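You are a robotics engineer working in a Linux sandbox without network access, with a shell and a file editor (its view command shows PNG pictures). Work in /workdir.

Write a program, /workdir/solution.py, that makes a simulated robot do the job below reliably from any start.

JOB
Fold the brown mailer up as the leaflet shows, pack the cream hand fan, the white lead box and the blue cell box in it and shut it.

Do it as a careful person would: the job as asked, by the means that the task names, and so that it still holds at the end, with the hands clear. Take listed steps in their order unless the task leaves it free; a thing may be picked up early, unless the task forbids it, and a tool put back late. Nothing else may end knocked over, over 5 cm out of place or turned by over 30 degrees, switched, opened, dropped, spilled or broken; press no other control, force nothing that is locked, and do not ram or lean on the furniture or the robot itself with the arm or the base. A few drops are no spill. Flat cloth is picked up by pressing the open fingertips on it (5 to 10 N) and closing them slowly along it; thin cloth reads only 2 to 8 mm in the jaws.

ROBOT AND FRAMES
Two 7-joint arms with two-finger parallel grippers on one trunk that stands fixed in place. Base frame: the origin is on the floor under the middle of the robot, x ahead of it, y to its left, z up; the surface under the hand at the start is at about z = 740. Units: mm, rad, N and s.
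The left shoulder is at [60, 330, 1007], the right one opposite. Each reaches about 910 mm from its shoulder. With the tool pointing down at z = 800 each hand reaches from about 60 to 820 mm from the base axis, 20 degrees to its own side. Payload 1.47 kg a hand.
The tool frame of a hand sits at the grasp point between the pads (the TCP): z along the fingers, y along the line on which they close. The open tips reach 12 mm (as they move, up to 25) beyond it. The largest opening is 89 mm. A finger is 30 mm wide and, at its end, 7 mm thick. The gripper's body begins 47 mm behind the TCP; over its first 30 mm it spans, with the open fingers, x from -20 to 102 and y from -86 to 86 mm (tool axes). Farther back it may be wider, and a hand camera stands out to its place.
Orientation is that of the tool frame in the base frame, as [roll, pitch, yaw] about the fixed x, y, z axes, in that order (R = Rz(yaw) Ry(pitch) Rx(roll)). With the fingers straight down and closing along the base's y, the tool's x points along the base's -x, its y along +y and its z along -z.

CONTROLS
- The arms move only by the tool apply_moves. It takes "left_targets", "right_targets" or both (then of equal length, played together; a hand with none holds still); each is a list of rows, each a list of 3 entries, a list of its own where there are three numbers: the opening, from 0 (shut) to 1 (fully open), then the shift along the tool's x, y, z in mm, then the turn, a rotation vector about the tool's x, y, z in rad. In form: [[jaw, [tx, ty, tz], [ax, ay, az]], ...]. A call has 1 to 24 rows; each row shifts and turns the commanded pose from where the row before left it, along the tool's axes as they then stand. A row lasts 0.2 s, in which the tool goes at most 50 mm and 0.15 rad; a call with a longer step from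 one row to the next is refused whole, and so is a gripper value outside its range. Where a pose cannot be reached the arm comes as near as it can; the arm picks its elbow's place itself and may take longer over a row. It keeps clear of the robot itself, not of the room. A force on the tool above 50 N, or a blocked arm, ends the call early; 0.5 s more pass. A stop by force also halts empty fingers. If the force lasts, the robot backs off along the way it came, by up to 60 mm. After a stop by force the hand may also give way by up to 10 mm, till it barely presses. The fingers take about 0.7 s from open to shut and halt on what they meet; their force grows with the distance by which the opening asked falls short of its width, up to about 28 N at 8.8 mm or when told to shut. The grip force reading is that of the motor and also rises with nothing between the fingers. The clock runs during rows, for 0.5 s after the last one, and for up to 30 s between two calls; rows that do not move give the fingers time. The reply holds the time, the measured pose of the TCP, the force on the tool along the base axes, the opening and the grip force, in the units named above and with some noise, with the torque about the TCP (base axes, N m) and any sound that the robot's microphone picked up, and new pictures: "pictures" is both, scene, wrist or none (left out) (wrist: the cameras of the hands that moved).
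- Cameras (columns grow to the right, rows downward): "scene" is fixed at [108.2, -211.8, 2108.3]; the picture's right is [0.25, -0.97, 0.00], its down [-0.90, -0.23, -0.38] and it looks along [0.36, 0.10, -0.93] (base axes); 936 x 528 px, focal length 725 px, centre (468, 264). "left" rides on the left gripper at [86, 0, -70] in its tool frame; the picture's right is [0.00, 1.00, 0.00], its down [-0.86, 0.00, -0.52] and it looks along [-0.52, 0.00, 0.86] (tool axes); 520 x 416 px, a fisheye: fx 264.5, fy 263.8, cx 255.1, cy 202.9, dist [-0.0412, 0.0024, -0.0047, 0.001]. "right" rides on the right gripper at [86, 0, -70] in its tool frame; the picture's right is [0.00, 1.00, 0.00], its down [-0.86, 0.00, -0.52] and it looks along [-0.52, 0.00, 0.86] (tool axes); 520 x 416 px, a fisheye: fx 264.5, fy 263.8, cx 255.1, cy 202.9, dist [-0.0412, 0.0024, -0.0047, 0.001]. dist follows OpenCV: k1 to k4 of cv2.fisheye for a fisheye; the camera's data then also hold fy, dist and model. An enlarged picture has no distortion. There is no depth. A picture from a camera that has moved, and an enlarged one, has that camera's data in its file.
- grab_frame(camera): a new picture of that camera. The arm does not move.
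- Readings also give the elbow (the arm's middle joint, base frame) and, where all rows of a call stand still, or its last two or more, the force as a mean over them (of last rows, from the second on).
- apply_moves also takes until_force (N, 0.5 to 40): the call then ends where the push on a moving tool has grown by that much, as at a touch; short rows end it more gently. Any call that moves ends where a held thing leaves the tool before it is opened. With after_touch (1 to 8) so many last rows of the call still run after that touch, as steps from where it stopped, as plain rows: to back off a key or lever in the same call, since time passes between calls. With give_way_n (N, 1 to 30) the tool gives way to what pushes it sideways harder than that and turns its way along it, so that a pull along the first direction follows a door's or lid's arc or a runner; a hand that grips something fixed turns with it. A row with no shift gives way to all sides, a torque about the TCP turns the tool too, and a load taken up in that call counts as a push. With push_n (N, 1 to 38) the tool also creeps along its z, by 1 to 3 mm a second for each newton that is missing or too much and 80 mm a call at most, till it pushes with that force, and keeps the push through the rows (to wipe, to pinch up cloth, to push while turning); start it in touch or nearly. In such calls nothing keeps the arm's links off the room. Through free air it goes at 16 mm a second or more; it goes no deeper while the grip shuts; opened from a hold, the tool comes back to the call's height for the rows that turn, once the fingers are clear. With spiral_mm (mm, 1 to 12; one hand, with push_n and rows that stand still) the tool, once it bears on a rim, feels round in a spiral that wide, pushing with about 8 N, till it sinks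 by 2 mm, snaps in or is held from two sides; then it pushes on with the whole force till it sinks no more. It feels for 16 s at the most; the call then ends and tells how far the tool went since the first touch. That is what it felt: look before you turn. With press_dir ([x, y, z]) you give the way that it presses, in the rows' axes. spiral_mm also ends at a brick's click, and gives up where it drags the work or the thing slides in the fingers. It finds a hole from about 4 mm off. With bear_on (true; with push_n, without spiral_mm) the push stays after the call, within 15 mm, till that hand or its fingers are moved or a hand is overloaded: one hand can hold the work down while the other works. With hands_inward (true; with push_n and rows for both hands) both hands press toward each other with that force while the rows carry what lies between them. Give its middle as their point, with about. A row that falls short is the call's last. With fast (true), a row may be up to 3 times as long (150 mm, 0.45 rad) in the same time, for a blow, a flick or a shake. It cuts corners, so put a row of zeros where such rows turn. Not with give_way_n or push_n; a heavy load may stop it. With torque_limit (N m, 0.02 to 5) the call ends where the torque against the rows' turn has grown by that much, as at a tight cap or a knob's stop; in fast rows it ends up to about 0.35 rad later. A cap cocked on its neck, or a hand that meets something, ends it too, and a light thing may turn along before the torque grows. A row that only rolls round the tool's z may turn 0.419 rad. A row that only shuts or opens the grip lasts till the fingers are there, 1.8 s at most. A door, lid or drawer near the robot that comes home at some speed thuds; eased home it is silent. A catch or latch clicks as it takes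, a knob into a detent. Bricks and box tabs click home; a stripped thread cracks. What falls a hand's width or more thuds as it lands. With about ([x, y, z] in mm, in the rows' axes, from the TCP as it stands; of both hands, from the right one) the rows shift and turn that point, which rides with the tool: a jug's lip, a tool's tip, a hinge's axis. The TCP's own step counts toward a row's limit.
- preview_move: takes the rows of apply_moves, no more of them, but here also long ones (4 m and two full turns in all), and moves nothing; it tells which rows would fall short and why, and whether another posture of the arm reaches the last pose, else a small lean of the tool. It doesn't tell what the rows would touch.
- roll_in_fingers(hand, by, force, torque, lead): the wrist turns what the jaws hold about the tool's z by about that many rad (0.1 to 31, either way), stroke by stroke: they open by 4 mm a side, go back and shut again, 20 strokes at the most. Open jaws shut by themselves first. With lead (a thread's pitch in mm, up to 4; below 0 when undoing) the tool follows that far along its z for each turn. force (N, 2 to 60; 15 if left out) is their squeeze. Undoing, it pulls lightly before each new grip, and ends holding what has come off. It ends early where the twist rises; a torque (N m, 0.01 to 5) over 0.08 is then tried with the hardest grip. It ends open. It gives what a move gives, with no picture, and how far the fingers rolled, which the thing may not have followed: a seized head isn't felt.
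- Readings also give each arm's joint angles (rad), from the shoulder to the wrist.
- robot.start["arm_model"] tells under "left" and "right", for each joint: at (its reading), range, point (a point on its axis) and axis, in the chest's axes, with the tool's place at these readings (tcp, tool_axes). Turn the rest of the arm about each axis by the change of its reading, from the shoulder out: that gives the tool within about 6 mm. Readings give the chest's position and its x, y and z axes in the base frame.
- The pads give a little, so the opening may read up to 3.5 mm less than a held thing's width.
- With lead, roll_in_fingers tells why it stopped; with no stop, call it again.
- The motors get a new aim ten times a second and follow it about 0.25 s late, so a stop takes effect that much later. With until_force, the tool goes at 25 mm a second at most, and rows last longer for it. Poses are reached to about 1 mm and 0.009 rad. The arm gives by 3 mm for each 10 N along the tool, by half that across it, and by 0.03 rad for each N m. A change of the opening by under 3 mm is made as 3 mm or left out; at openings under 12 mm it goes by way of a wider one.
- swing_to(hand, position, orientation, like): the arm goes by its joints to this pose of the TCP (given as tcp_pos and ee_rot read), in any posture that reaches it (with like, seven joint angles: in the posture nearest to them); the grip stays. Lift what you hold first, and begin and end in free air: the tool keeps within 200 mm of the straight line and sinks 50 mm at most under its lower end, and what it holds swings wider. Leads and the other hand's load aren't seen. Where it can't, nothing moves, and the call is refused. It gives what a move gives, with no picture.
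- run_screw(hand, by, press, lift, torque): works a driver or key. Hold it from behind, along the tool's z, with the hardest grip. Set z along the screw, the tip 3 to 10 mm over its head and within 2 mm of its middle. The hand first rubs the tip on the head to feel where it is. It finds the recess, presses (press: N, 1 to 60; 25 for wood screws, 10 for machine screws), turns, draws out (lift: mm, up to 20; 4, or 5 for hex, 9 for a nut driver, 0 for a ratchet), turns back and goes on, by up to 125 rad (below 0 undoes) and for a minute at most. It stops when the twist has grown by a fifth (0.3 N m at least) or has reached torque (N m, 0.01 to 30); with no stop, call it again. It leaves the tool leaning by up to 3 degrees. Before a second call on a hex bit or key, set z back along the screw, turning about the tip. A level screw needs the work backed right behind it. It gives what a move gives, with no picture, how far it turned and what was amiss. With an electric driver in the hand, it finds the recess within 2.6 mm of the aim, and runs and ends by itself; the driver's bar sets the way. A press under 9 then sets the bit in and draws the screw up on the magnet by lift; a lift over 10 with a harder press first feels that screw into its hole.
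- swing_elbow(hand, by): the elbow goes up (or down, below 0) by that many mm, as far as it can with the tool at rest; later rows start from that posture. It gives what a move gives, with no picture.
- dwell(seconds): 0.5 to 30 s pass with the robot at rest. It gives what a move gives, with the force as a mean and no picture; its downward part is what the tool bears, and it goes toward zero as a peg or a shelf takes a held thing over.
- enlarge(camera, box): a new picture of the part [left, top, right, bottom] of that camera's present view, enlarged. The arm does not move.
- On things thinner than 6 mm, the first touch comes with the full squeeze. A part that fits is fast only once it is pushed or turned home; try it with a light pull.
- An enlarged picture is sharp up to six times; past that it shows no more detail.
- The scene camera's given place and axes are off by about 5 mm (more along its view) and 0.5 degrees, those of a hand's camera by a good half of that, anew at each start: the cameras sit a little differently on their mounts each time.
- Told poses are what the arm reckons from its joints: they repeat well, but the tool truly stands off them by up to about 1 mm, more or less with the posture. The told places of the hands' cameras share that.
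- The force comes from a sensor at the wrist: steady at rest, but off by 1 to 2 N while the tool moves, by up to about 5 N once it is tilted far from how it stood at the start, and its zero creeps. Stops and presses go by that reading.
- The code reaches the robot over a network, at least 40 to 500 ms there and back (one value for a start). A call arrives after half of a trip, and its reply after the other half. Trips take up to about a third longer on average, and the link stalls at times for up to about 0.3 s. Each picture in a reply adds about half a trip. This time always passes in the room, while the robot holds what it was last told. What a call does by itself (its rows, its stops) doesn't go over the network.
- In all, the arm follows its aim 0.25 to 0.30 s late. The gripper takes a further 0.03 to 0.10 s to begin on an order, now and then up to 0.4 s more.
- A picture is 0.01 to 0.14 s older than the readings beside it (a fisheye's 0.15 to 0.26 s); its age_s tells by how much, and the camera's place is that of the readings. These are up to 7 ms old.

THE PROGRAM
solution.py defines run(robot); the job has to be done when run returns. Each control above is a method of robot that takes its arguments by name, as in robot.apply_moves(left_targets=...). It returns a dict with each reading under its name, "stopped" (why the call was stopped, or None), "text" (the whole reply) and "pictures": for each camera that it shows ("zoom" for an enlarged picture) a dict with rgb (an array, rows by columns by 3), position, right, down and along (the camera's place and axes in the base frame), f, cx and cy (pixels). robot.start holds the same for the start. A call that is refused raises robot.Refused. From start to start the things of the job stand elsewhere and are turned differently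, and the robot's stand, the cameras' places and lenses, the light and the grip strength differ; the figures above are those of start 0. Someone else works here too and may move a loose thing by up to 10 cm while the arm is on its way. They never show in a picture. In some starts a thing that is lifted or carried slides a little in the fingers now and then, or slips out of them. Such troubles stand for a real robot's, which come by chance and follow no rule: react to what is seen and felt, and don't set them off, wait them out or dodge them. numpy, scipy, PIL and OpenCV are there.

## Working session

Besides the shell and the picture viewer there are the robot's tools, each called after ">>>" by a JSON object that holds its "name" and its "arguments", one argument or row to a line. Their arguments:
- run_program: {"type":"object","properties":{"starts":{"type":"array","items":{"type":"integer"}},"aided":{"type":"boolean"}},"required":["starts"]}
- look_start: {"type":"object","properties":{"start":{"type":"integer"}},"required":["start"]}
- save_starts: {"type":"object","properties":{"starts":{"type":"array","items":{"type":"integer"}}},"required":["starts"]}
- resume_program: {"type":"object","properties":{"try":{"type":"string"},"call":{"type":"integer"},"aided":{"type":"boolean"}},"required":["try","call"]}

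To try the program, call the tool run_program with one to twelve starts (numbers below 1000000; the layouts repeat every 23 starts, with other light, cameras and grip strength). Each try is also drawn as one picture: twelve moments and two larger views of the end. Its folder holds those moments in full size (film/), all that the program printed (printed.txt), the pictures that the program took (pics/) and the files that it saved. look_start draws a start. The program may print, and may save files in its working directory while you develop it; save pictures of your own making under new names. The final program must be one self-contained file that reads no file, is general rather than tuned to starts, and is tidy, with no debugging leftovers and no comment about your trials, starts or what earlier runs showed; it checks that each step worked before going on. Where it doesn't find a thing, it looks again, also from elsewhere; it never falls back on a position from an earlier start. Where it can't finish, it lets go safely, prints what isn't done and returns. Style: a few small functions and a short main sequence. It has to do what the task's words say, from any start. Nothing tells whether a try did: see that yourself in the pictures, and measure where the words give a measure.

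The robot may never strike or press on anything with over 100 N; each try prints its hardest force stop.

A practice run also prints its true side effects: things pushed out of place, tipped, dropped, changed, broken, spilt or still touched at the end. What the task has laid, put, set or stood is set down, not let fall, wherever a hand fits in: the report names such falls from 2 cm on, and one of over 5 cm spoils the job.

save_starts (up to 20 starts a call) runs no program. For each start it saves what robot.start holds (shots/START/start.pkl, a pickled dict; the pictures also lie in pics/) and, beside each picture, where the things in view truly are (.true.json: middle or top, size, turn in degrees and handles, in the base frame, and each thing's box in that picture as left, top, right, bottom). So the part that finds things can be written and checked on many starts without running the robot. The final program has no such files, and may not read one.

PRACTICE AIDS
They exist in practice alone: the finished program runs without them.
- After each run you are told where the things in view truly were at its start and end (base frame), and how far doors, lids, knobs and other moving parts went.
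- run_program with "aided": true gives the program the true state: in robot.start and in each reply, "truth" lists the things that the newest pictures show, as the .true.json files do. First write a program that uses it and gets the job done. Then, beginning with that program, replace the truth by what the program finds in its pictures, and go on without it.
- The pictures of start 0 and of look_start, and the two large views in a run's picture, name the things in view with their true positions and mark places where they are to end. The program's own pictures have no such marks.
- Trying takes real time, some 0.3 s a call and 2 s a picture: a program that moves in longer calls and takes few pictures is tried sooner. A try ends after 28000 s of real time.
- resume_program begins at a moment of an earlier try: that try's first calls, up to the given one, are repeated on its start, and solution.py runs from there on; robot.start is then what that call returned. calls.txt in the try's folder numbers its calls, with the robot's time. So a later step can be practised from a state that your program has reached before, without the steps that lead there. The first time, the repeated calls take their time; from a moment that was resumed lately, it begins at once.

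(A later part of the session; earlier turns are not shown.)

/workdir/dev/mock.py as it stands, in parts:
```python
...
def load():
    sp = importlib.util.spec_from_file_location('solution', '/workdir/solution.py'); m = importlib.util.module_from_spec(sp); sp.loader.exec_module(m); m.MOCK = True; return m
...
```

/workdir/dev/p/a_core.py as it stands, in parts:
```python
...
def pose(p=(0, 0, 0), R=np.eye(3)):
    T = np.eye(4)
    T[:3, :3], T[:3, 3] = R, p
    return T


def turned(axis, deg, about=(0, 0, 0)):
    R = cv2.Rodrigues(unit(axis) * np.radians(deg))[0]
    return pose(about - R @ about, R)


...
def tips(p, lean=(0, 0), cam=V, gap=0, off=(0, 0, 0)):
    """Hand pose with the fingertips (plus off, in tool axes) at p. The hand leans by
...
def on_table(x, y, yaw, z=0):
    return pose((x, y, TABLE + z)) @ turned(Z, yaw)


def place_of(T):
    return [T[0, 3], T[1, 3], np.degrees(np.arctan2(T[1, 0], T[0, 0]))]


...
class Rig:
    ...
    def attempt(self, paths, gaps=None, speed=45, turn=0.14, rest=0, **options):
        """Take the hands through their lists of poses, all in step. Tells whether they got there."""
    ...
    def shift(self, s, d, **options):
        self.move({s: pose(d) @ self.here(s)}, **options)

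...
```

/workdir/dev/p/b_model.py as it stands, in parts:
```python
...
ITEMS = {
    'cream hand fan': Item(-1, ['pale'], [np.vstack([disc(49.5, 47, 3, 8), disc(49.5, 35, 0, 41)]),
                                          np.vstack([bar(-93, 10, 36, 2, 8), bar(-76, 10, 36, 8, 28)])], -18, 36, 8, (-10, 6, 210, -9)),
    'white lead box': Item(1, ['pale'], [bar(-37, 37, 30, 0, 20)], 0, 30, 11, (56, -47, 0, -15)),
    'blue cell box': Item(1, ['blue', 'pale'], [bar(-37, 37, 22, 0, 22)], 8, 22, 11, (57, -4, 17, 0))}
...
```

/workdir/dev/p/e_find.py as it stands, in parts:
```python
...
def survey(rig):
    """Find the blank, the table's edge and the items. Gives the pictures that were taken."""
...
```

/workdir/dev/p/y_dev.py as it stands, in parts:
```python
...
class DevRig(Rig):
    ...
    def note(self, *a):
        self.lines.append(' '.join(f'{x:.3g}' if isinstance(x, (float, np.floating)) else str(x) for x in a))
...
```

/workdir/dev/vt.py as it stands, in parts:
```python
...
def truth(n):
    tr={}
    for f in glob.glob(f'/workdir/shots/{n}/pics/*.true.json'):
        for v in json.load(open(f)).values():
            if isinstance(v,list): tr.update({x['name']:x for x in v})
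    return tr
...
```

View /workdir/dev/sheet.png

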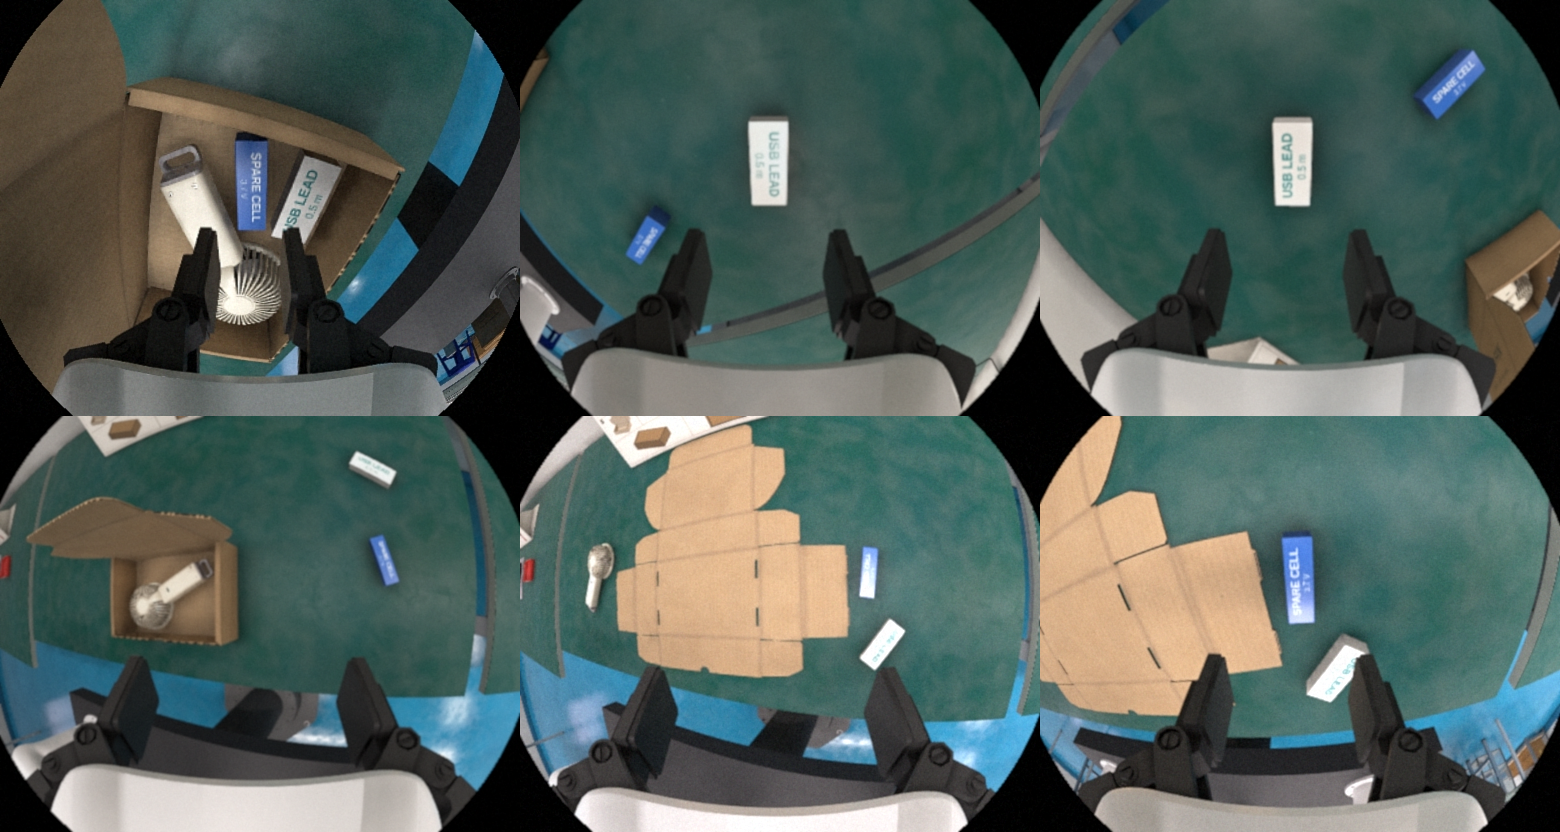

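```bash
cd /workdir; cat > dev/p/z_exp.py <<'E'

def job(rig):
    global find_item
    find_item = lambda *a: None
    survey(rig)
    rig.note('edge', place_of(rig.edge), 'box', place_of(rig.box))
    rng = np.random.default_rng(int(abs(rig.box[0, 3]) * 100))
    for name, item in ITEMS.items():
        s = item.hand; t = rig.truth.get(name)
        if t is None: rig.note('no truth', name); continue
        place = on_table(*t['centre'][:2], t['yaw'])
        T = np.linalg.inv(rig.box) @ place
        if len(item.solids) == 1 and T[:3, 0] @ (V + 0.6 * U) < 0: T = T @ turned(Z, 180)
        g = T @ tips((item.along, 0, item.height), cam=U, gap=item.width)
        off = pose((*rng.uniform(-25, 25, 2), 110))
        ok = rig.attempt({s: [pose(200 * Z) @ g, off @ g]}, {s: item.width + 26}, rest=1, pictures='wrist')
        ok = ok and rig.attempt({s: [pose(110 * Z) @ g, pose(55 * Z) @ g]}, speed=30)
        ok = ok and rig.attempt({s: g}, speed=10, until_force=5, pictures='wrist')
        rig.note('reach', name, ok)
        rig.shift(s, 200 * Z)
E
dev/rp; python3 - <<'E'
import pickle,zlib
t=pickle.load(open('/workdir/runs/054_start7/tape.pkl','rb')); r=pickle.loads(zlib.decompress(t[14][1])); print([ {k:v for k,v in x.items() if k in ('name','centre','yaw','size')} for x in r['truth'] if 'now' not in x])
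E
```

```text
REPLAY = None
[{'name': 'brown mailer', 'centre': [495.0, 70.0, 741.0], 'size': [236.0, 153.0, 3.0], 'yaw': -87.0}, {'name': 'cream hand fan', 'centre': [539.0, 416.0, 761.0], 'size': [92.0, 189.0, 42.0], 'yaw': -115.0}, {'name': 'brown mailer inside', 'size': [192.0, 126.0], 'yaw': -87.0}, {'name': 'white lead box', 'centre': [433.0, -248.0, 750.0], 'size': [74.0, 30.0, 20.0], 'yaw': 146.0}, {'name': 'blue cell box', 'centre': [538.0, -222.0, 751.0], 'size': [74.0, 22.0, 22.0], 'yaw': -4.0}]
```

>>> {"name": "run_program", "arguments": {
  "starts": [115,116,117,118,119,120,121,122,123,124,125,126],
  "aided": true
}}

```text
start 115: the program ran to its end; ended at 64 s after 26 calls; force stops 0; side effects: none; picture: runs/055_start115/film.png
truly, at the start (base frame, mm): brown mailer middle [495.0, -150.0, 741.0], turned -64.0 degrees; cream hand fan middle [517.0, 300.0, 761.0], turned -126.0 degrees; brown mailer inside top [499.0, -148.0, 743.0], turned -64.0 degrees; white lead box middle [481.0, -487.0, 750.0], turned -179.0 degrees; blue cell box middle [610.0, -476.0, 751.0], turned -173.0 degrees; brown mailer left inner wall middle [396.0, 54.0, 741.0], turned to 0.0 degrees (shut 90.0, open 0.0); brown mailer left wall top middle [412.0, 21.0, 741.0], turned to 0.0 degrees (shut 90.0, open 0.0); brown mailer right front ear middle [463.0, -332.0, 741.0], turned to -0.0 degrees (shut 90.0, open 0.0); brown mailer left outer wall middle [428.0, -13.0, 741.0], turned to 0.0 degrees (shut 90.0, open 0.0); brown mailer left front ear middle [331.0, -63.0, 741.0], turned to -0.0 degrees (shut 90.0, open 0.0); brown mailer right inner wall middle [595.0, -353.0, 741.0], turned to 0.0 degrees (shut 90.0, open 0.0); brown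 mailer left back ear middle [528.0, 33.0, 741.0], turned to 0.0 degrees (shut 90.0, open 0.0); brown mailer right wall top middle [579.0, -320.0, 741.0], turned to 0.0 degrees (shut 90.0, open 0.0); brown mailer right outer wall middle [562.0, -287.0, 741.0], turned to 0.0 degrees (shut 90.0, open 0.0); brown mailer front wall middle [396.0, -198.0, 741.0], turned to 0.0 degrees (shut 90.0, open 0.0); brown mailer left lid wing middle [636.0, 67.0, 741.0], turned to 0.0 degrees (shut 90.0, open 0.0)
truly, at the end (base frame, mm): brown mailer middle [495.0, -150.0, 741.0], turned -64.0 degrees; cream hand fan middle [517.0, 300.0, 761.0], turned -126.0 degrees; brown mailer inside top [499.0, -148.0, 743.0], turned -64.0 degrees; white lead box middle [481.0, -487.0, 750.0], turned -179.0 degrees; blue cell box middle [610.0, -476.0, 751.0], turned -173.0 degrees; brown mailer right inner wall middle [595.0, -353.0, 741.0], turned to 0.0 degrees (shut 90.0, open 0.0); brown mailer right wall top middle [579.0, -320.0, 741.0], turned to 0.0 degrees (shut 90.0, open 0.0); brown mailer right outer wall middle [562.0, -287.0, 741.0], turned to 0.0 degrees (shut 90.0, open 0.0); brown mailer right front ear middle [463.0, -332.0, 741.0], turned to -0.0 degrees (shut 90.0, open 0.0); brown mailer right back ear middle [659.0, -236.0, 741.0], turned to 0.0 degrees (shut 90.0, open 0.0); brown mailer left lid wing middle [636.0, 67.0, 741.0], turned to 0.0 degrees (shut 90.0, open 0.0); brown mailer left back ear middle [528.0, 33.0, 741.0], turned to 0.0 degrees (shut 90.0, open 0.0); brown mailer left inner wall middle [396.0, 54.0, 741.0], turned to 0.0 degrees (shut 90.0, open 0.0); brown mailer right lid wing middle [753.0, -171.0, 741.0], turned to 0.0 degrees (shut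 90.0, open 0.0); brown mailer left wall top middle [412.0, 21.0, 741.0], turned to 0.0 degrees (shut 90.0, open 0.0); brown mailer front wall middle [396.0, -198.0, 741.0], turned to 0.0 degrees (shut 90.0, open 0.0)
truly, parts that move: brown mailer left inner wall turns from 90 (shut) to 0 (open) degrees: 0 at the start, 0 to 0 on the way, 0 at the end; brown mailer left wall top turns from 90 (shut) to 0 (open) degrees: 0 at the start, 0 to 0 on the way, 0 at the end; brown mailer right front ear turns from 90 (shut) to 0 (open) degrees: -0 at the start, -0 to -0 on the way, -0 at the end; brown mailer left outer wall turns from 90 (shut) to 0 (open) degrees: 0 at the start, 0 to 0 on the way, 0 at the end; brown mailer left front ear turns from 90 (shut) to 0 (open) degrees: -0 at the start, -0 to -0 on the way, -0 at the end; brown mailer right inner wall turns from 90 (shut) to 0 (open) degrees: 0 at the start, 0 to 0 on the way, 0 at the end; brown mailer left back ear turns from 90 (shut) to 0 (open) degrees: 0 at the start, 0 to 0 on the way, 0 at the end; brown mailer right wall top turns from 90 (shut) to 0 (open) degrees: 0 at the start, 0 to 0 on the way, 0 at the end
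[] 91s real

start 116: the program ran to its end; ended at 67 s after 26 calls; force stops 0; side effects: none; picture: runs/055_start116/film.png
truly, at the start (base frame, mm): brown mailer middle [350.0, 66.0, 741.0], turned -97.0 degrees; cream hand fan middle [414.0, 423.0, 761.0], turned -58.0 degrees; brown mailer inside top [354.0, 66.0, 743.0], turned -97.0 degrees; white lead box middle [612.0, -282.0, 750.0], turned -119.0 degrees; blue cell box middle [356.0, -295.0, 751.0], turned -147.0 degrees; brown mailer right back ear middle [440.0, -96.0, 741.0], turned to 0.0 degrees (shut 90.0, open 0.0); brown mailer right inner wall middle [322.0, -159.0, 741.0], turned to 0.0 degrees (shut 90.0, open 0.0); brown mailer left back ear middle [476.0, 201.0, 741.0], turned to 0.0 degrees (shut 90.0, open 0.0); brown mailer left outer wall middle [368.0, 217.0, 741.0], turned to 0.0 degrees (shut 90.0, open 0.0); brown mailer right wall top middle [326.0, -122.0, 741.0], turned to 0.0 degrees (shut 90.0, open 0.0); brown mailer left wall top middle [373.0, 254.0, 741.0], turned to 0.0 degrees (shut 90.0, open 0.0); brown mailer right outer wall middle [331.0, -85.0, 741.0], turned to 0.0 degrees (shut 90.0, open 0.0); brown mailer left inner wall middle [377.0, 291.0, 741.0], turned to 0.0 degrees (shut 90.0, open 0.0); brown mailer right lid wing middle [553.0, -93.0, 741.0], turned to 0.0 degrees (shut 90.0, open 0.0); brown mailer back wall middle [459.0, 52.0, 741.0], turned to -0.0 degrees (shut 90.0, open 0.0); brown mailer left lid wing middle [586.0, 171.0, 741.0], turned to 0.0 degrees (shut 90.0, open 0.0)
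truly, at the end (base frame, mm): brown mailer middle [350.0, 66.0, 741.0], turned -97.0 degrees; cream hand fan middle [415.0, 423.0, 761.0], turned -58.0 degrees; brown mailer inside top [354.0, 66.0, 743.0], turned -97.0 degrees; white lead box middle [612.0, -282.0, 750.0], turned -119.0 degrees; blue cell box middle [356.0, -295.0, 751.0], turned -147.0 degrees; brown mailer right inner wall middle [322.0, -159.0, 741.0], turned to 0.0 degrees (shut 90.0, open 0.0); brown mailer right wall top middle [326.0, -122.0, 741.0], turned to 0.0 degrees (shut 90.0, open 0.0); brown mailer left inner wall middle [377.0, 291.0, 741.0], turned to 0.0 degrees (shut 90.0, open 0.0); brown mailer right outer wall middle [331.0, -85.0, 741.0], turned to 0.0 degrees (shut 90.0, open 0.0); brown mailer right back ear middle [440.0, -96.0, 741.0], turned to 0.0 degrees (shut 90.0, open 0.0); brown mailer left wall top middle [373.0, 254.0, 741.0], turned to 0.0 degrees (shut 90.0, open 0.0); brown mailer left outer wall middle [368.0, 217.0, 741.0], turned to 0.0 degrees (shut 90.0, open 0.0); brown mailer right front ear middle [223.0, -69.0, 741.0], turned to -0.0 degrees (shut 90.0, open 0.0); brown mailer left back ear middle [476.0, 201.0, 741.0], turned to 0.0 degrees (shut 90.0, open 0.0); brown mailer right lid wing middle [553.0, -93.0, 741.0], turned to 0.0 degrees (shut 90.0, open 0.0); brown mailer left front ear middle [260.0, 228.0, 741.0], turned to -0.0 degrees (shut 90.0, open 0.0)
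truly, parts that move: brown mailer right back ear turns from 90 (shut) to 0 (open) degrees: 0 at the start, 0 to 0 on the way, 0 at the end; brown mailer right inner wall turns from 90 (shut) to 0 (open) degrees: 0 at the start, 0 to 0 on the way, 0 at the end; brown mailer left back ear turns from 90 (shut) to 0 (open) degrees: 0 at the start, 0 to 0 on the way, 0 at the end; brown mailer left outer wall turns from 90 (shut) to 0 (open) degrees: 0 at the start, 0 to 0 on the way, 0 at the end; brown mailer right wall top turns from 90 (shut) to 0 (open) degrees: 0 at the start, 0 to 0 on the way, 0 at the end; brown mailer left wall top turns from 90 (shut) to 0 (open) degrees: 0 at the start, 0 to 0 on the way, 0 at the end; brown mailer right outer wall turns from 90 (shut) to 0 (open) degrees: 0 at the start, 0 to 0 on the way, 0 at the end; brown mailer left inner wall turns from 90 (shut) to 0 (open) degrees: 0 at the start, 0 to 0 on the way, 0 at the end
[] 99s real

start 117: the program ran to its end; ended at 65 s after 26 calls; force stops 0; side effects: none; picture: runs/055_start117/film.png
truly, at the start (base frame, mm): brown mailer middle [479.0, -7.0, 741.0], turned -65.0 degrees; cream hand fan middle [599.0, 348.0, 761.0], turned -94.0 degrees; brown mailer inside top [483.0, -6.0, 743.0], turned -65.0 degrees; white lead box middle [365.0, -250.0, 750.0], turned -66.0 degrees; blue cell box middle [475.0, -414.0, 751.0], turned -85.0 degrees; brown mailer left back ear middle [514.0, 175.0, 741.0], turned to 0.0 degrees (shut 90.0, open 0.0); brown mailer left outer wall middle [414.0, 131.0, 741.0], turned to 0.0 degrees (shut 90.0, open 0.0); brown mailer back wall middle [579.0, 40.0, 741.0], turned to -0.0 degrees (shut 90.0, open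 0.0); brown mailer left wall top middle [398.0, 164.0, 741.0], turned to 0.0 degrees (shut 90.0, open 0.0); brown mailer left inner wall middle [383.0, 198.0, 741.0], turned to 0.0 degrees (shut 90.0, open 0.0); brown mailer left lid wing middle [623.0, 207.0, 741.0], turned to 0.0 degrees (shut 90.0, open 0.0); brown mailer lid middle [678.0, 86.0, 741.0], turned to -0.0 degrees (shut 90.0, open 0.0); brown mailer right front ear middle [444.0, -190.0, 741.0], turned to -0.0 degrees (shut 90.0, open 0.0); brown mailer left front ear middle [316.0, 82.0, 741.0], turned to -0.0 degrees (shut 90.0, open 0.0); brown mailer front wall middle [379.0, -54.0, 741.0], turned to 0.0 degrees (shut 90.0, open 0.0); brown mailer right back ear middle [642.0, -97.0, 741.0], turned to 0.0 degrees (shut 90.0, open 0.0)
truly, at the end (base frame, mm): brown mailer middle [479.0, -7.0, 741.0], turned -65.0 degrees; cream hand fan middle [599.0, 349.0, 761.0], turned -94.0 degrees; brown mailer inside top [483.0, -6.0, 743.0], turned -65.0 degrees; white lead box middle [365.0, -250.0, 750.0], turned -66.0 degrees; blue cell box middle [475.0, -414.0, 751.0], turned -85.0 degrees; brown mailer left lid wing middle [623.0, 207.0, 741.0], turned to 0.0 degrees (shut 90.0, open 0.0); brown mailer right inner wall middle [576.0, -213.0, 741.0], turned to 0.0 degrees (shut 90.0, open 0.0); brown mailer right front ear middle [444.0, -190.0, 741.0], turned to -0.0 degrees (shut 90.0, open 0.0); brown mailer left back ear middle [514.0, 175.0, 741.0], turned to 0.0 degrees (shut 90.0, open 0.0); brown mailer right wall top middle [560.0, -179.0, 741.0], turned to 0.0 degrees (shut 90.0, open 0.0); brown mailer right outer wall middle [544.0, -145.0, 741.0], turned to 0.0 degrees (shut 90.0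, open 0.0); brown mailer left inner wall middle [383.0, 198.0, 741.0], turned to 0.0 degrees (shut 90.0, open 0.0); brown mailer left wall top middle [398.0, 164.0, 741.0], turned to 0.0 degrees (shut 90.0, open 0.0); brown mailer lid middle [678.0, 86.0, 741.0], turned to -0.0 degrees (shut 90.0, open 0.0); brown mailer tuck flap middle [773.0, 131.0, 741.0], turned to -0.0 degrees (shut 90.0, open 0.0); brown mailer left outer wall middle [414.0, 131.0, 741.0], turned to 0.0 degrees (shut 90.0, open 0.0)
truly, parts that move: brown mailer left back ear turns from 90 (shut) to 0 (open) degrees: 0 at the start, 0 to 0 on the way, 0 at the end; brown mailer left outer wall turns from 90 (shut) to 0 (open) degrees: 0 at the start, 0 to 0 on the way, 0 at the end; brown mailer back wall turns from 90 (shut) to 0 (open) degrees: -0 at the start, -0 to -0 on the way, -0 at the end; brown mailer left wall top turns from 90 (shut) to 0 (open) degrees: 0 at the start, 0 to 0 on the way, 0 at the end; brown mailer left inner wall turns from 90 (shut) to 0 (open) degrees: 0 at the start, 0 to 0 on the way, 0 at the end; brown mailer left lid wing turns from 90 (shut) to 0 (open) degrees: 0 at the start, 0 to 0 on the way, 0 at the end; brown mailer lid turns from 90 (shut) to 0 (open) degrees: -0 at the start, -0 to -0 on the way, -0 at the end; brown mailer right front ear turns from 90 (shut) to 0 (open) degrees: -0 at the start, -0 to -0 on the way, -0 at the end
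[] 112s real

start 118: the program ran to its end; ended at 61 s after 26 calls; force stops 0; side effects: none; picture: runs/055_start118/film.png
truly, at the start (base frame, mm): brown mailer middle [428.0, -12.0, 741.0], turned -78.0 degrees; cream hand fan middle [591.0, 342.0, 761.0], turned -105.0 degrees; brown mailer inside top [432.0, -11.0, 743.0], turned -78.0 degrees; white lead box middle [666.0, -202.0, 750.0], turned 45.0 degrees; blue cell box middle [502.0, -318.0, 751.0], turned -153.0 degrees; brown mailer right wall top middle [468.0, -197.0, 741.0], turned to 0.0 degrees (shut 90.0, open 0.0); brown mailer right front ear middle [353.0, -181.0, 741.0], turned to -0.0 degrees (shut 90.0, open 0.0); brown mailer left wall top middle [388.0, 174.0, 741.0], turned to 0.0 degrees (shut 90.0, open 0.0); brown mailer right inner wall middle [476.0, -233.0, 741.0], turned to 0.0 degrees (shut 90.0, open 0.0); brown mailer left inner wall middle [381.0, 210.0, 741.0], turned to 0.0 degrees (shut 90.0, open 0.0); brown mailer right outer wall middle [461.0, -161.0, 741.0], turned to 0.0 degrees (shut 90.0, open 0.0); brown mailer left outer wall middle [396.0, 137.0, 741.0], turned to 0.0 degrees (shut 90.0, open 0.0); brown mailer left back ear middle [504.0, 158.0, 741.0], turned to 0.0 degrees (shut 90.0, open 0.0); brown mailer left front ear middle [290.0, 112.0, 741.0], turned to -0.0 degrees (shut 90.0, open 0.0); brown mailer right back ear middle [567.0, -135.0, 741.0], turned to 0.0 degrees (shut 90.0, open 0.0); brown mailer front wall middle [321.0, -35.0, 741.0], turned to 0.0 degrees (shut 90.0, open 0.0)
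truly, at the end (base frame, mm): brown mailer middle [428.0, -12.0, 741.0], turned -78.0 degrees; cream hand fan middle [590.0, 342.0, 761.0], turned -105.0 degrees; brown mailer inside top [432.0, -11.0, 743.0], turned -78.0 degrees; white lead box middle [666.0, -202.0, 750.0], turned 45.0 degrees; blue cell box middle [502.0, -318.0, 751.0], turned -153.0 degrees; brown mailer right inner wall middle [476.0, -233.0, 741.0], turned to 0.0 degrees (shut 90.0, open 0.0); brown mailer right wall top middle [468.0, -197.0, 741.0], turned to 0.0 degrees (shut 90.0, open 0.0); brown mailer right outer wall middle [461.0, -161.0, 741.0], turned to 0.0 degrees (shut 90.0, open 0.0); brown mailer right back ear middle [567.0, -135.0, 741.0], turned to 0.0 degrees (shut 90.0, open 0.0); brown mailer right front ear middle [353.0, -181.0, 741.0], turned to -0.0 degrees (shut 90.0, open 0.0); brown mailer left lid wing middle [617.0, 165.0, 741.0], turned to 0.0 degrees (shut 90.0, open 0.0); brown mailer left back ear middle [504.0, 158.0, 741.0], turned to 0.0 degrees (shut 90.0, open 0.0); brown mailer right lid wing middle [673.0, -95.0, 741.0], turned to 0.0 degrees (shut 90.0, open 0.0); brown mailer left inner wall middle [381.0, 210.0, 741.0], turned to 0.0 degrees (shut 90.0, open 0.0); brown mailer left wall top middle [388.0, 174.0, 741.0], turned to 0.0 degrees (shut 90.0, open 0.0); brown mailer left outer wall middle [396.0, 137.0, 741.0], turned to 0.0 degrees (shut 90.0, open 0.0)
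truly, parts that move: brown mailer right wall top turns from 90 (shut) to 0 (open) degrees: 0 at the start, 0 to 0 on the way, 0 at the end; brown mailer right front ear turns from 90 (shut) to 0 (open) degrees: -0 at the start, -0 to -0 on the way, -0 at the end; brown mailer left wall top turns from 90 (shut) to 0 (open) degrees: 0 at the start, 0 to 0 on the way, 0 at the end; brown mailer right inner wall turns from 90 (shut) to 0 (open) degrees: 0 at the start, 0 to 0 on the way, 0 at the end; brown mailer left inner wall turns from 90 (shut) to 0 (open) degrees: 0 at the start, 0 to 0 on the way, 0 at the end; brown mailer right outer wall turns from 90 (shut) to 0 (open) degrees: 0 at the start, 0 to 0 on the way, 0 at the end; brown mailer left outer wall turns from 90 (shut) to 0 (open) degrees: 0 at the start, 0 to 0 on the way, 0 at the end; brown mailer left back ear turns from 90 (shut) to 0 (open) degrees: 0 at the start, 0 to 0 on the way, 0 at the end
[] 105s real

start 119: the program ran to its end; ended at 68 s after 26 calls; force stops 0; side effects: none; picture: runs/055_start119/film.png
truly, at the start (base frame, mm): brown mailer middle [452.0, 93.0, 741.0], turned -78.0 degrees; cream hand fan middle [442.0, 408.0, 761.0], turned -61.0 degrees; brown mailer inside top [456.0, 94.0, 743.0], turned -78.0 degrees; white lead box middle [655.0, -174.0, 750.0], turned -120.0 degrees; blue cell box middle [485.0, -258.0, 751.0], turned -162.0 degrees; brown mailer right wall top middle [491.0, -93.0, 741.0], turned to 0.0 degrees (shut 90.0, open 0.0); brown mailer right outer wall middle [484.0, -56.0, 741.0], turned to 0.0 degrees (shut 90.0, open 0.0); brown mailer right inner wall middle [499.0, -129.0, 741.0], turned to 0.0 degrees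 (shut 90.0, open 0.0); brown mailer right front ear middle [376.0, -76.0, 741.0], turned to -0.0 degrees (shut 90.0, open 0.0); brown mailer right back ear middle [590.0, -31.0, 741.0], turned to 0.0 degrees (shut 90.0, open 0.0); brown mailer left outer wall middle [420.0, 242.0, 741.0], turned to 0.0 degrees (shut 90.0, open 0.0); brown mailer left wall top middle [413.0, 279.0, 741.0], turned to 0.0 degrees (shut 90.0, open 0.0); brown mailer left front ear middle [314.0, 217.0, 741.0], turned to -0.0 degrees (shut 90.0, open 0.0); brown mailer left inner wall middle [405.0, 315.0, 741.0], turned to 0.0 degrees (shut 90.0, open 0.0); brown mailer left back ear middle [528.0, 262.0, 741.0], turned to 0.0 degrees (shut 90.0, open 0.0); brown mailer front wall middle [344.0, 70.0, 741.0], turned to 0.0 degrees (shut 90.0, open 0.0)
truly, at the end (base frame, mm): brown mailer middle [452.0, 93.0, 741.0], turned -78.0 degrees; cream hand fan middle [443.0, 408.0, 761.0], turned -61.0 degrees; brown mailer inside top [456.0, 94.0, 743.0], turned -78.0 degrees; white lead box middle [655.0, -174.0, 750.0], turned -120.0 degrees; blue cell box middle [485.0, -258.0, 751.0], turned -162.0 degrees; brown mailer right inner wall middle [499.0, -129.0, 741.0], turned to 0.0 degrees (shut 90.0, open 0.0); brown mailer left inner wall middle [405.0, 315.0, 741.0], turned to 0.0 degrees (shut 90.0, open 0.0); brown mailer right wall top middle [491.0, -93.0, 741.0], turned to 0.0 degrees (shut 90.0, open 0.0); brown mailer left wall top middle [413.0, 279.0, 741.0], turned to 0.0 degrees (shut 90.0, open 0.0); brown mailer right outer wall middle [484.0, -56.0, 741.0], turned to 0.0 degrees (shut 90.0, open 0.0); brown mailer right front ear middle [376.0, -76.0, 741.0], turned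 to -0.0 degrees (shut 90.0, open 0.0); brown mailer left outer wall middle [420.0, 242.0, 741.0], turned to 0.0 degrees (shut 90.0, open 0.0); brown mailer left back ear middle [528.0, 262.0, 741.0], turned to 0.0 degrees (shut 90.0, open 0.0); brown mailer right back ear middle [590.0, -31.0, 741.0], turned to 0.0 degrees (shut 90.0, open 0.0); brown mailer left front ear middle [314.0, 217.0, 741.0], turned to -0.0 degrees (shut 90.0, open 0.0); brown mailer left lid wing middle [641.0, 269.0, 741.0], turned to 0.0 degrees (shut 90.0, open 0.0)
truly, parts that move: brown mailer right wall top turns from 90 (shut) to 0 (open) degrees: 0 at the start, 0 to 0 on the way, 0 at the end; brown mailer right outer wall turns from 90 (shut) to 0 (open) degrees: 0 at the start, 0 to 0 on the way, 0 at the end; brown mailer right inner wall turns from 90 (shut) to 0 (open) degrees: 0 at the start, 0 to 0 on the way, 0 at the end; brown mailer right front ear turns from 90 (shut) to 0 (open) degrees: -0 at the start, -0 to -0 on the way, -0 at the end; brown mailer right back ear turns from 90 (shut) to 0 (open) degrees: 0 at the start, 0 to 0 on the way, 0 at the end; brown mailer left outer wall turns from 90 (shut) to 0 (open) degrees: 0 at the start, 0 to 0 on the way, 0 at the end; brown mailer left wall top turns from 90 (shut) to 0 (open) degrees: 0 at the start, 0 to 0 on the way, 0 at the end; brown mailer left front ear turns from 90 (shut) to 0 (open) degrees: -0 at the start, -0 to -0 on the way, -0 at the end
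[] 114s real

start 120: the program ran to its end; ended at 62 s after 26 calls; force stops 0; side effects: none; picture: runs/055_start120/film.png
truly, at the start (base frame, mm): brown mailer middle [514.0, 52.0, 741.0], turned -69.0 degrees; cream hand fan middle [646.0, 377.0, 761.0], turned -78.0 degrees; brown mailer inside top [518.0, 54.0, 743.0], turned -69.0 degrees; white lead box middle [451.0, -251.0, 750.0], turned 117.0 degrees; blue cell box middle [658.0, -346.0, 751.0], turned -169.0 degrees; brown mailer left outer wall middle [458.0, 194.0, 741.0], turned to 0.0 degrees (shut 90.0, open 0.0); brown mailer left wall top middle [445.0, 229.0, 741.0], turned to 0.0 degrees (shut 90.0, open 0.0); brown mailer left front ear middle [358.0, 152.0, 741.0], turned to -0.0 degrees (shut 90.0, open 0.0); brown mailer left inner wall middle [432.0, 263.0, 741.0], turned to 0.0 degrees (shut 90.0, open 0.0); brown mailer right front ear middle [467.0, -127.0, 741.0], turned to -0.0 degrees (shut 90.0, open 0.0); brown mailer left back ear middle [561.0, 232.0, 741.0], turned to 0.0 degrees (shut 90.0, open 0.0); brown mailer front wall middle [411.0, 12.0, 741.0], turned to 0.0 degrees (shut 90.0, open 0.0); brown mailer right wall top middle [583.0, -125.0, 741.0], turned to 0.0 degrees (shut 90.0, open 0.0); brown mailer right inner wall middle [596.0, -159.0, 741.0], turned to 0.0 degrees (shut 90.0, open 0.0); brown mailer right outer wall middle [569.0, -90.0, 741.0], turned to 0.0 degrees (shut 90.0, open 0.0); brown mailer back wall middle [617.0, 92.0, 741.0], turned to -0.0 degrees (shut 90.0, open 0.0)
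truly, at the end (base frame, mm): brown mailer middle [514.0, 52.0, 741.0], turned -69.0 degrees; cream hand fan middle [646.0, 377.0, 761.0], turned -78.0 degrees; brown mailer inside top [518.0, 54.0, 743.0], turned -69.0 degrees; white lead box middle [451.0, -251.0, 750.0], turned 117.0 degrees; blue cell box middle [658.0, -346.0, 751.0], turned -169.0 degrees; brown mailer left lid wing middle [672.0, 257.0, 741.0], turned to 0.0 degrees (shut 90.0, open 0.0); brown mailer right inner wall middle [596.0, -159.0, 741.0], turned to 0.0 degrees (shut 90.0, open 0.0); brown mailer left back ear middle [561.0, 232.0, 741.0], turned to 0.0 degrees (shut 90.0, open 0.0); brown mailer right wall top middle [583.0, -125.0, 741.0], turned to 0.0 degrees (shut 90.0, open 0.0); brown mailer left inner wall middle [432.0, 263.0, 741.0], turned to 0.0 degrees (shut 90.0, open 0.0); brown mailer right outer wall middle [569.0, -90.0, 741.0], turned to 0.0 degrees (shut 90.0, open 0.0); brown mailer left wall top middle [445.0, 229.0, 741.0], turned to 0.0 degrees (shut 90.0, open 0.0); brown mailer left outer wall middle [458.0, 194.0, 741.0], turned to 0.0 degrees (shut 90.0, open 0.0); brown mailer right front ear middle [467.0, -127.0, 741.0], turned to -0.0 degrees (shut 90.0, open 0.0); brown mailer lid middle [718.0, 132.0, 741.0], turned to -0.0 degrees (shut 90.0, open 0.0); brown mailer right back ear middle [670.0, -48.0, 741.0], turned to 0.0 degrees (shut 90.0, open 0.0)
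truly, parts that move: brown mailer left outer wall turns from 90 (shut) to 0 (open) degrees: 0 at the start, 0 to 0 on the way, 0 at the end; brown mailer left wall top turns from 90 (shut) to 0 (open) degrees: 0 at the start, 0 to 0 on the way, 0 at the end; brown mailer left front ear turns from 90 (shut) to 0 (open) degrees: -0 at the start, -0 to -0 on the way, -0 at the end; brown mailer left inner wall turns from 90 (shut) to 0 (open) degrees: 0 at the start, 0 to 0 on the way, 0 at the end; brown mailer right front ear turns from 90 (shut) to 0 (open) degrees: -0 at the start, -0 to -0 on the way, -0 at the end; brown mailer left back ear turns from 90 (shut) to 0 (open) degrees: 0 at the start, 0 to 0 on the way, 0 at the end; brown mailer front wall turns from 90 (shut) to 0 (open) degrees: 0 at the start, 0 to 0 on the way, 0 at the end; brown mailer right wall top turns from 90 (shut) to 0 (open) degrees: 0 at the start, 0 to 0 on the way, 0 at the end
[] 91s real

start 121: the program ran to its end; ended at 66 s after 26 calls; force stops 0; side effects: none; picture: runs/055_start121/film.png
truly, at the start (base frame, mm): brown mailer middle [530.0, -21.0, 741.0], turned -84.0 degrees; cream hand fan middle [668.0, 297.0, 761.0], turned -102.0 degrees; brown mailer inside top [534.0, -20.0, 743.0], turned -84.0 degrees; white lead box middle [662.0, -371.0, 750.0], turned 111.0 degrees; blue cell box middle [692.0, -220.0, 751.0], turned -122.0 degrees; brown mailer left inner wall middle [508.0, 205.0, 741.0], turned to 0.0 degrees (shut 90.0, open 0.0); brown mailer left wall top middle [511.0, 168.0, 741.0], turned to 0.0 degrees (shut 90.0, open 0.0); brown mailer left outer wall middle [515.0, 131.0, 741.0], turned to 0.0 degrees (shut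 90.0, open 0.0); brown mailer left back ear middle [624.0, 139.0, 741.0], turned to 0.0 degrees (shut 90.0, open 0.0); brown mailer left front ear middle [407.0, 118.0, 741.0], turned to -0.0 degrees (shut 90.0, open 0.0); brown mailer left lid wing middle [738.0, 133.0, 741.0], turned to 0.0 degrees (shut 90.0, open 0.0); brown mailer back wall middle [640.0, -10.0, 741.0], turned to -0.0 degrees (shut 90.0, open 0.0); brown mailer right front ear middle [436.0, -181.0, 741.0], turned to -0.0 degrees (shut 90.0, open 0.0); brown mailer front wall middle [420.0, -32.0, 741.0], turned to 0.0 degrees (shut 90.0, open 0.0); brown mailer lid middle [749.0, 1.0, 741.0], turned to -0.0 degrees (shut 90.0, open 0.0); brown mailer right wall top middle [549.0, -210.0, 741.0], turned to 0.0 degrees (shut 90.0, open 0.0)
truly, at the end (base frame, mm): brown mailer middle [530.0, -21.0, 741.0], turned -84.0 degrees; cream hand fan middle [668.0, 297.0, 761.0], turned -102.0 degrees; brown mailer inside top [534.0, -20.0, 743.0], turned -84.0 degrees; white lead box middle [662.0, -371.0, 750.0], turned 111.0 degrees; blue cell box middle [692.0, -220.0, 751.0], turned -122.0 degrees; brown mailer right back ear middle [654.0, -159.0, 741.0], turned to 0.0 degrees (shut 90.0, open 0.0); brown mailer right lid wing middle [764.0, -131.0, 741.0], turned to 0.0 degrees (shut 90.0, open 0.0); brown mailer right inner wall middle [552.0, -246.0, 741.0], turned to 0.0 degrees (shut 90.0, open 0.0); brown mailer right wall top middle [549.0, -210.0, 741.0], turned to 0.0 degrees (shut 90.0, open 0.0); brown mailer right outer wall middle [545.0, -172.0, 741.0], turned to 0.0 degrees (shut 90.0, open 0.0); brown mailer back wall middle [640.0, -10.0, 741.0], turned to -0.0 degrees (shut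 90.0, open 0.0); brown mailer left back ear middle [624.0, 139.0, 741.0], turned to 0.0 degrees (shut 90.0, open 0.0); brown mailer lid middle [749.0, 1.0, 741.0], turned to -0.0 degrees (shut 90.0, open 0.0); brown mailer left lid wing middle [738.0, 133.0, 741.0], turned to 0.0 degrees (shut 90.0, open 0.0); brown mailer left inner wall middle [508.0, 205.0, 741.0], turned to 0.0 degrees (shut 90.0, open 0.0); brown mailer left wall top middle [511.0, 168.0, 741.0], turned to 0.0 degrees (shut 90.0, open 0.0)
truly, parts that move: brown mailer left inner wall turns from 90 (shut) to 0 (open) degrees: 0 at the start, 0 to 0 on the way, 0 at the end; brown mailer left wall top turns from 90 (shut) to 0 (open) degrees: 0 at the start, 0 to 0 on the way, 0 at the end; brown mailer left outer wall turns from 90 (shut) to 0 (open) degrees: 0 at the start, 0 to 0 on the way, 0 at the end; brown mailer left back ear turns from 90 (shut) to 0 (open) degrees: 0 at the start, 0 to 0 on the way, 0 at the end; brown mailer left front ear turns from 90 (shut) to 0 (open) degrees: -0 at the start, -0 to -0 on the way, -0 at the end; brown mailer left lid wing turns from 90 (shut) to 0 (open) degrees: 0 at the start, 0 to 0 on the way, 0 at the end; brown mailer back wall turns from 90 (shut) to 0 (open) degrees: -0 at the start, -0 to -0 on the way, -0 at the end; brown mailer right front ear turns from 90 (shut) to 0 (open) degrees: -0 at the start, -0 to -0 on the way, -0 at the end
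[] 108s real

start 122: the program ran to its end; ended at 64 s after 26 calls; force stops 0; side effects: none; picture: runs/055_start122/film.png
truly, at the start (base frame, mm): brown mailer middle [495.0, 70.0, 741.0], turned -87.0 degrees; cream hand fan middle [539.0, 416.0, 761.0], turned -115.0 degrees; brown mailer inside top [499.0, 70.0, 743.0], turned -87.0 degrees; white lead box middle [433.0, -248.0, 750.0], turned 146.0 degrees; blue cell box middle [538.0, -222.0, 751.0], turned -4.0 degrees; brown mailer right inner wall middle [508.0, -156.0, 741.0], turned to 0.0 degrees (shut 90.0, open 0.0); brown mailer right wall top middle [506.0, -119.0, 741.0], turned to 0.0 degrees (shut 90.0, open 0.0); brown mailer right front ear middle [395.0, -86.0, 741.0], turned to -0.0 degrees (shut 90.0, open 0.0); brown mailer right outer wall middle [504.0, -82.0, 741.0], turned to 0.0 degrees (shut 90.0, open 0.0); brown mailer left front ear middle [377.0, 213.0, 741.0], turned to -0.0 degrees (shut 90.0, open 0.0); brown mailer left outer wall middle [486.0, 222.0, 741.0], turned to 0.0 degrees (shut 90.0, open 0.0); brown mailer left wall top middle [484.0, 260.0, 741.0], turned to 0.0 degrees (shut 90.0, open 0.0); brown mailer front wall middle [385.0, 64.0, 741.0], turned to 0.0 degrees (shut 90.0, open 0.0); brown mailer left inner wall middle [482.0, 296.0, 741.0], turned to 0.0 degrees (shut 90.0, open 0.0); brown mailer right back ear middle [613.0, -73.0, 741.0], turned to 0.0 degrees (shut 90.0, open 0.0); brown mailer left back ear middle [595.0, 226.0, 741.0], turned to 0.0 degrees (shut 90.0, open 0.0)
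truly, at the end (base frame, mm): brown mailer middle [495.0, 70.0, 741.0], turned -87.0 degrees; cream hand fan middle [539.0, 416.0, 761.0], turned -115.0 degrees; brown mailer inside top [499.0, 70.0, 743.0], turned -87.0 degrees; white lead box middle [433.0, -248.0, 750.0], turned 146.0 degrees; blue cell box middle [538.0, -222.0, 751.0], turned -4.0 degrees; brown mailer right inner wall middle [508.0, -156.0, 741.0], turned to 0.0 degrees (shut 90.0, open 0.0); brown mailer right wall top middle [506.0, -119.0, 741.0], turned to 0.0 degrees (shut 90.0, open 0.0); brown mailer right outer wall middle [504.0, -82.0, 741.0], turned to 0.0 degrees (shut 90.0, open 0.0); brown mailer right back ear middle [613.0, -73.0, 741.0], turned to 0.0 degrees (shut 90.0, open 0.0); brown mailer left inner wall middle [482.0, 296.0, 741.0], turned to 0.0 degrees (shut 90.0, open 0.0); brown mailer right front ear middle [395.0, -86.0, 741.0], turned to -0.0 degrees (shut 90.0, open 0.0); brown mailer left wall top middle [484.0, 260.0, 741.0], turned to 0.0 degrees (shut 90.0, open 0.0); brown mailer left back ear middle [595.0, 226.0, 741.0], turned to 0.0 degrees (shut 90.0, open 0.0); brown mailer right lid wing middle [724.0, -49.0, 741.0], turned to 0.0 degrees (shut 90.0, open 0.0); brown mailer left outer wall middle [486.0, 222.0, 741.0], turned to 0.0 degrees (shut 90.0, open 0.0); brown mailer left lid wing middle [709.0, 216.0, 741.0], turned to 0.0 degrees (shut 90.0, open 0.0)
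truly, parts that move: brown mailer right inner wall turns from 90 (shut) to 0 (open) degrees: 0 at the start, 0 to 0 on the way, 0 at the end; brown mailer right wall top turns from 90 (shut) to 0 (open) degrees: 0 at the start, 0 to 0 on the way, 0 at the end; brown mailer right front ear turns from 90 (shut) to 0 (open) degrees: -0 at the start, -0 to -0 on the way, -0 at the end; brown mailer right outer wall turns from 90 (shut) to 0 (open) degrees: 0 at the start, 0 to 0 on the way, 0 at the end; brown mailer left front ear turns from 90 (shut) to 0 (open) degrees: -0 at the start, -0 to -0 on the way, -0 at the end; brown mailer left outer wall turns from 90 (shut) to 0 (open) degrees: 0 at the start, 0 to 0 on the way, 0 at the end; brown mailer left wall top turns from 90 (shut) to 0 (open) degrees: 0 at the start, 0 to 0 on the way, 0 at the end; brown mailer front wall turns from 90 (shut) to 0 (open) degrees: 0 at the start, 0 to 0 on the way, 0 at the end
[] 119s real

start 123: the program ran to its end; ended at 67 s after 26 calls; force stops 0; side effects: none; picture: runs/055_start123/film.png
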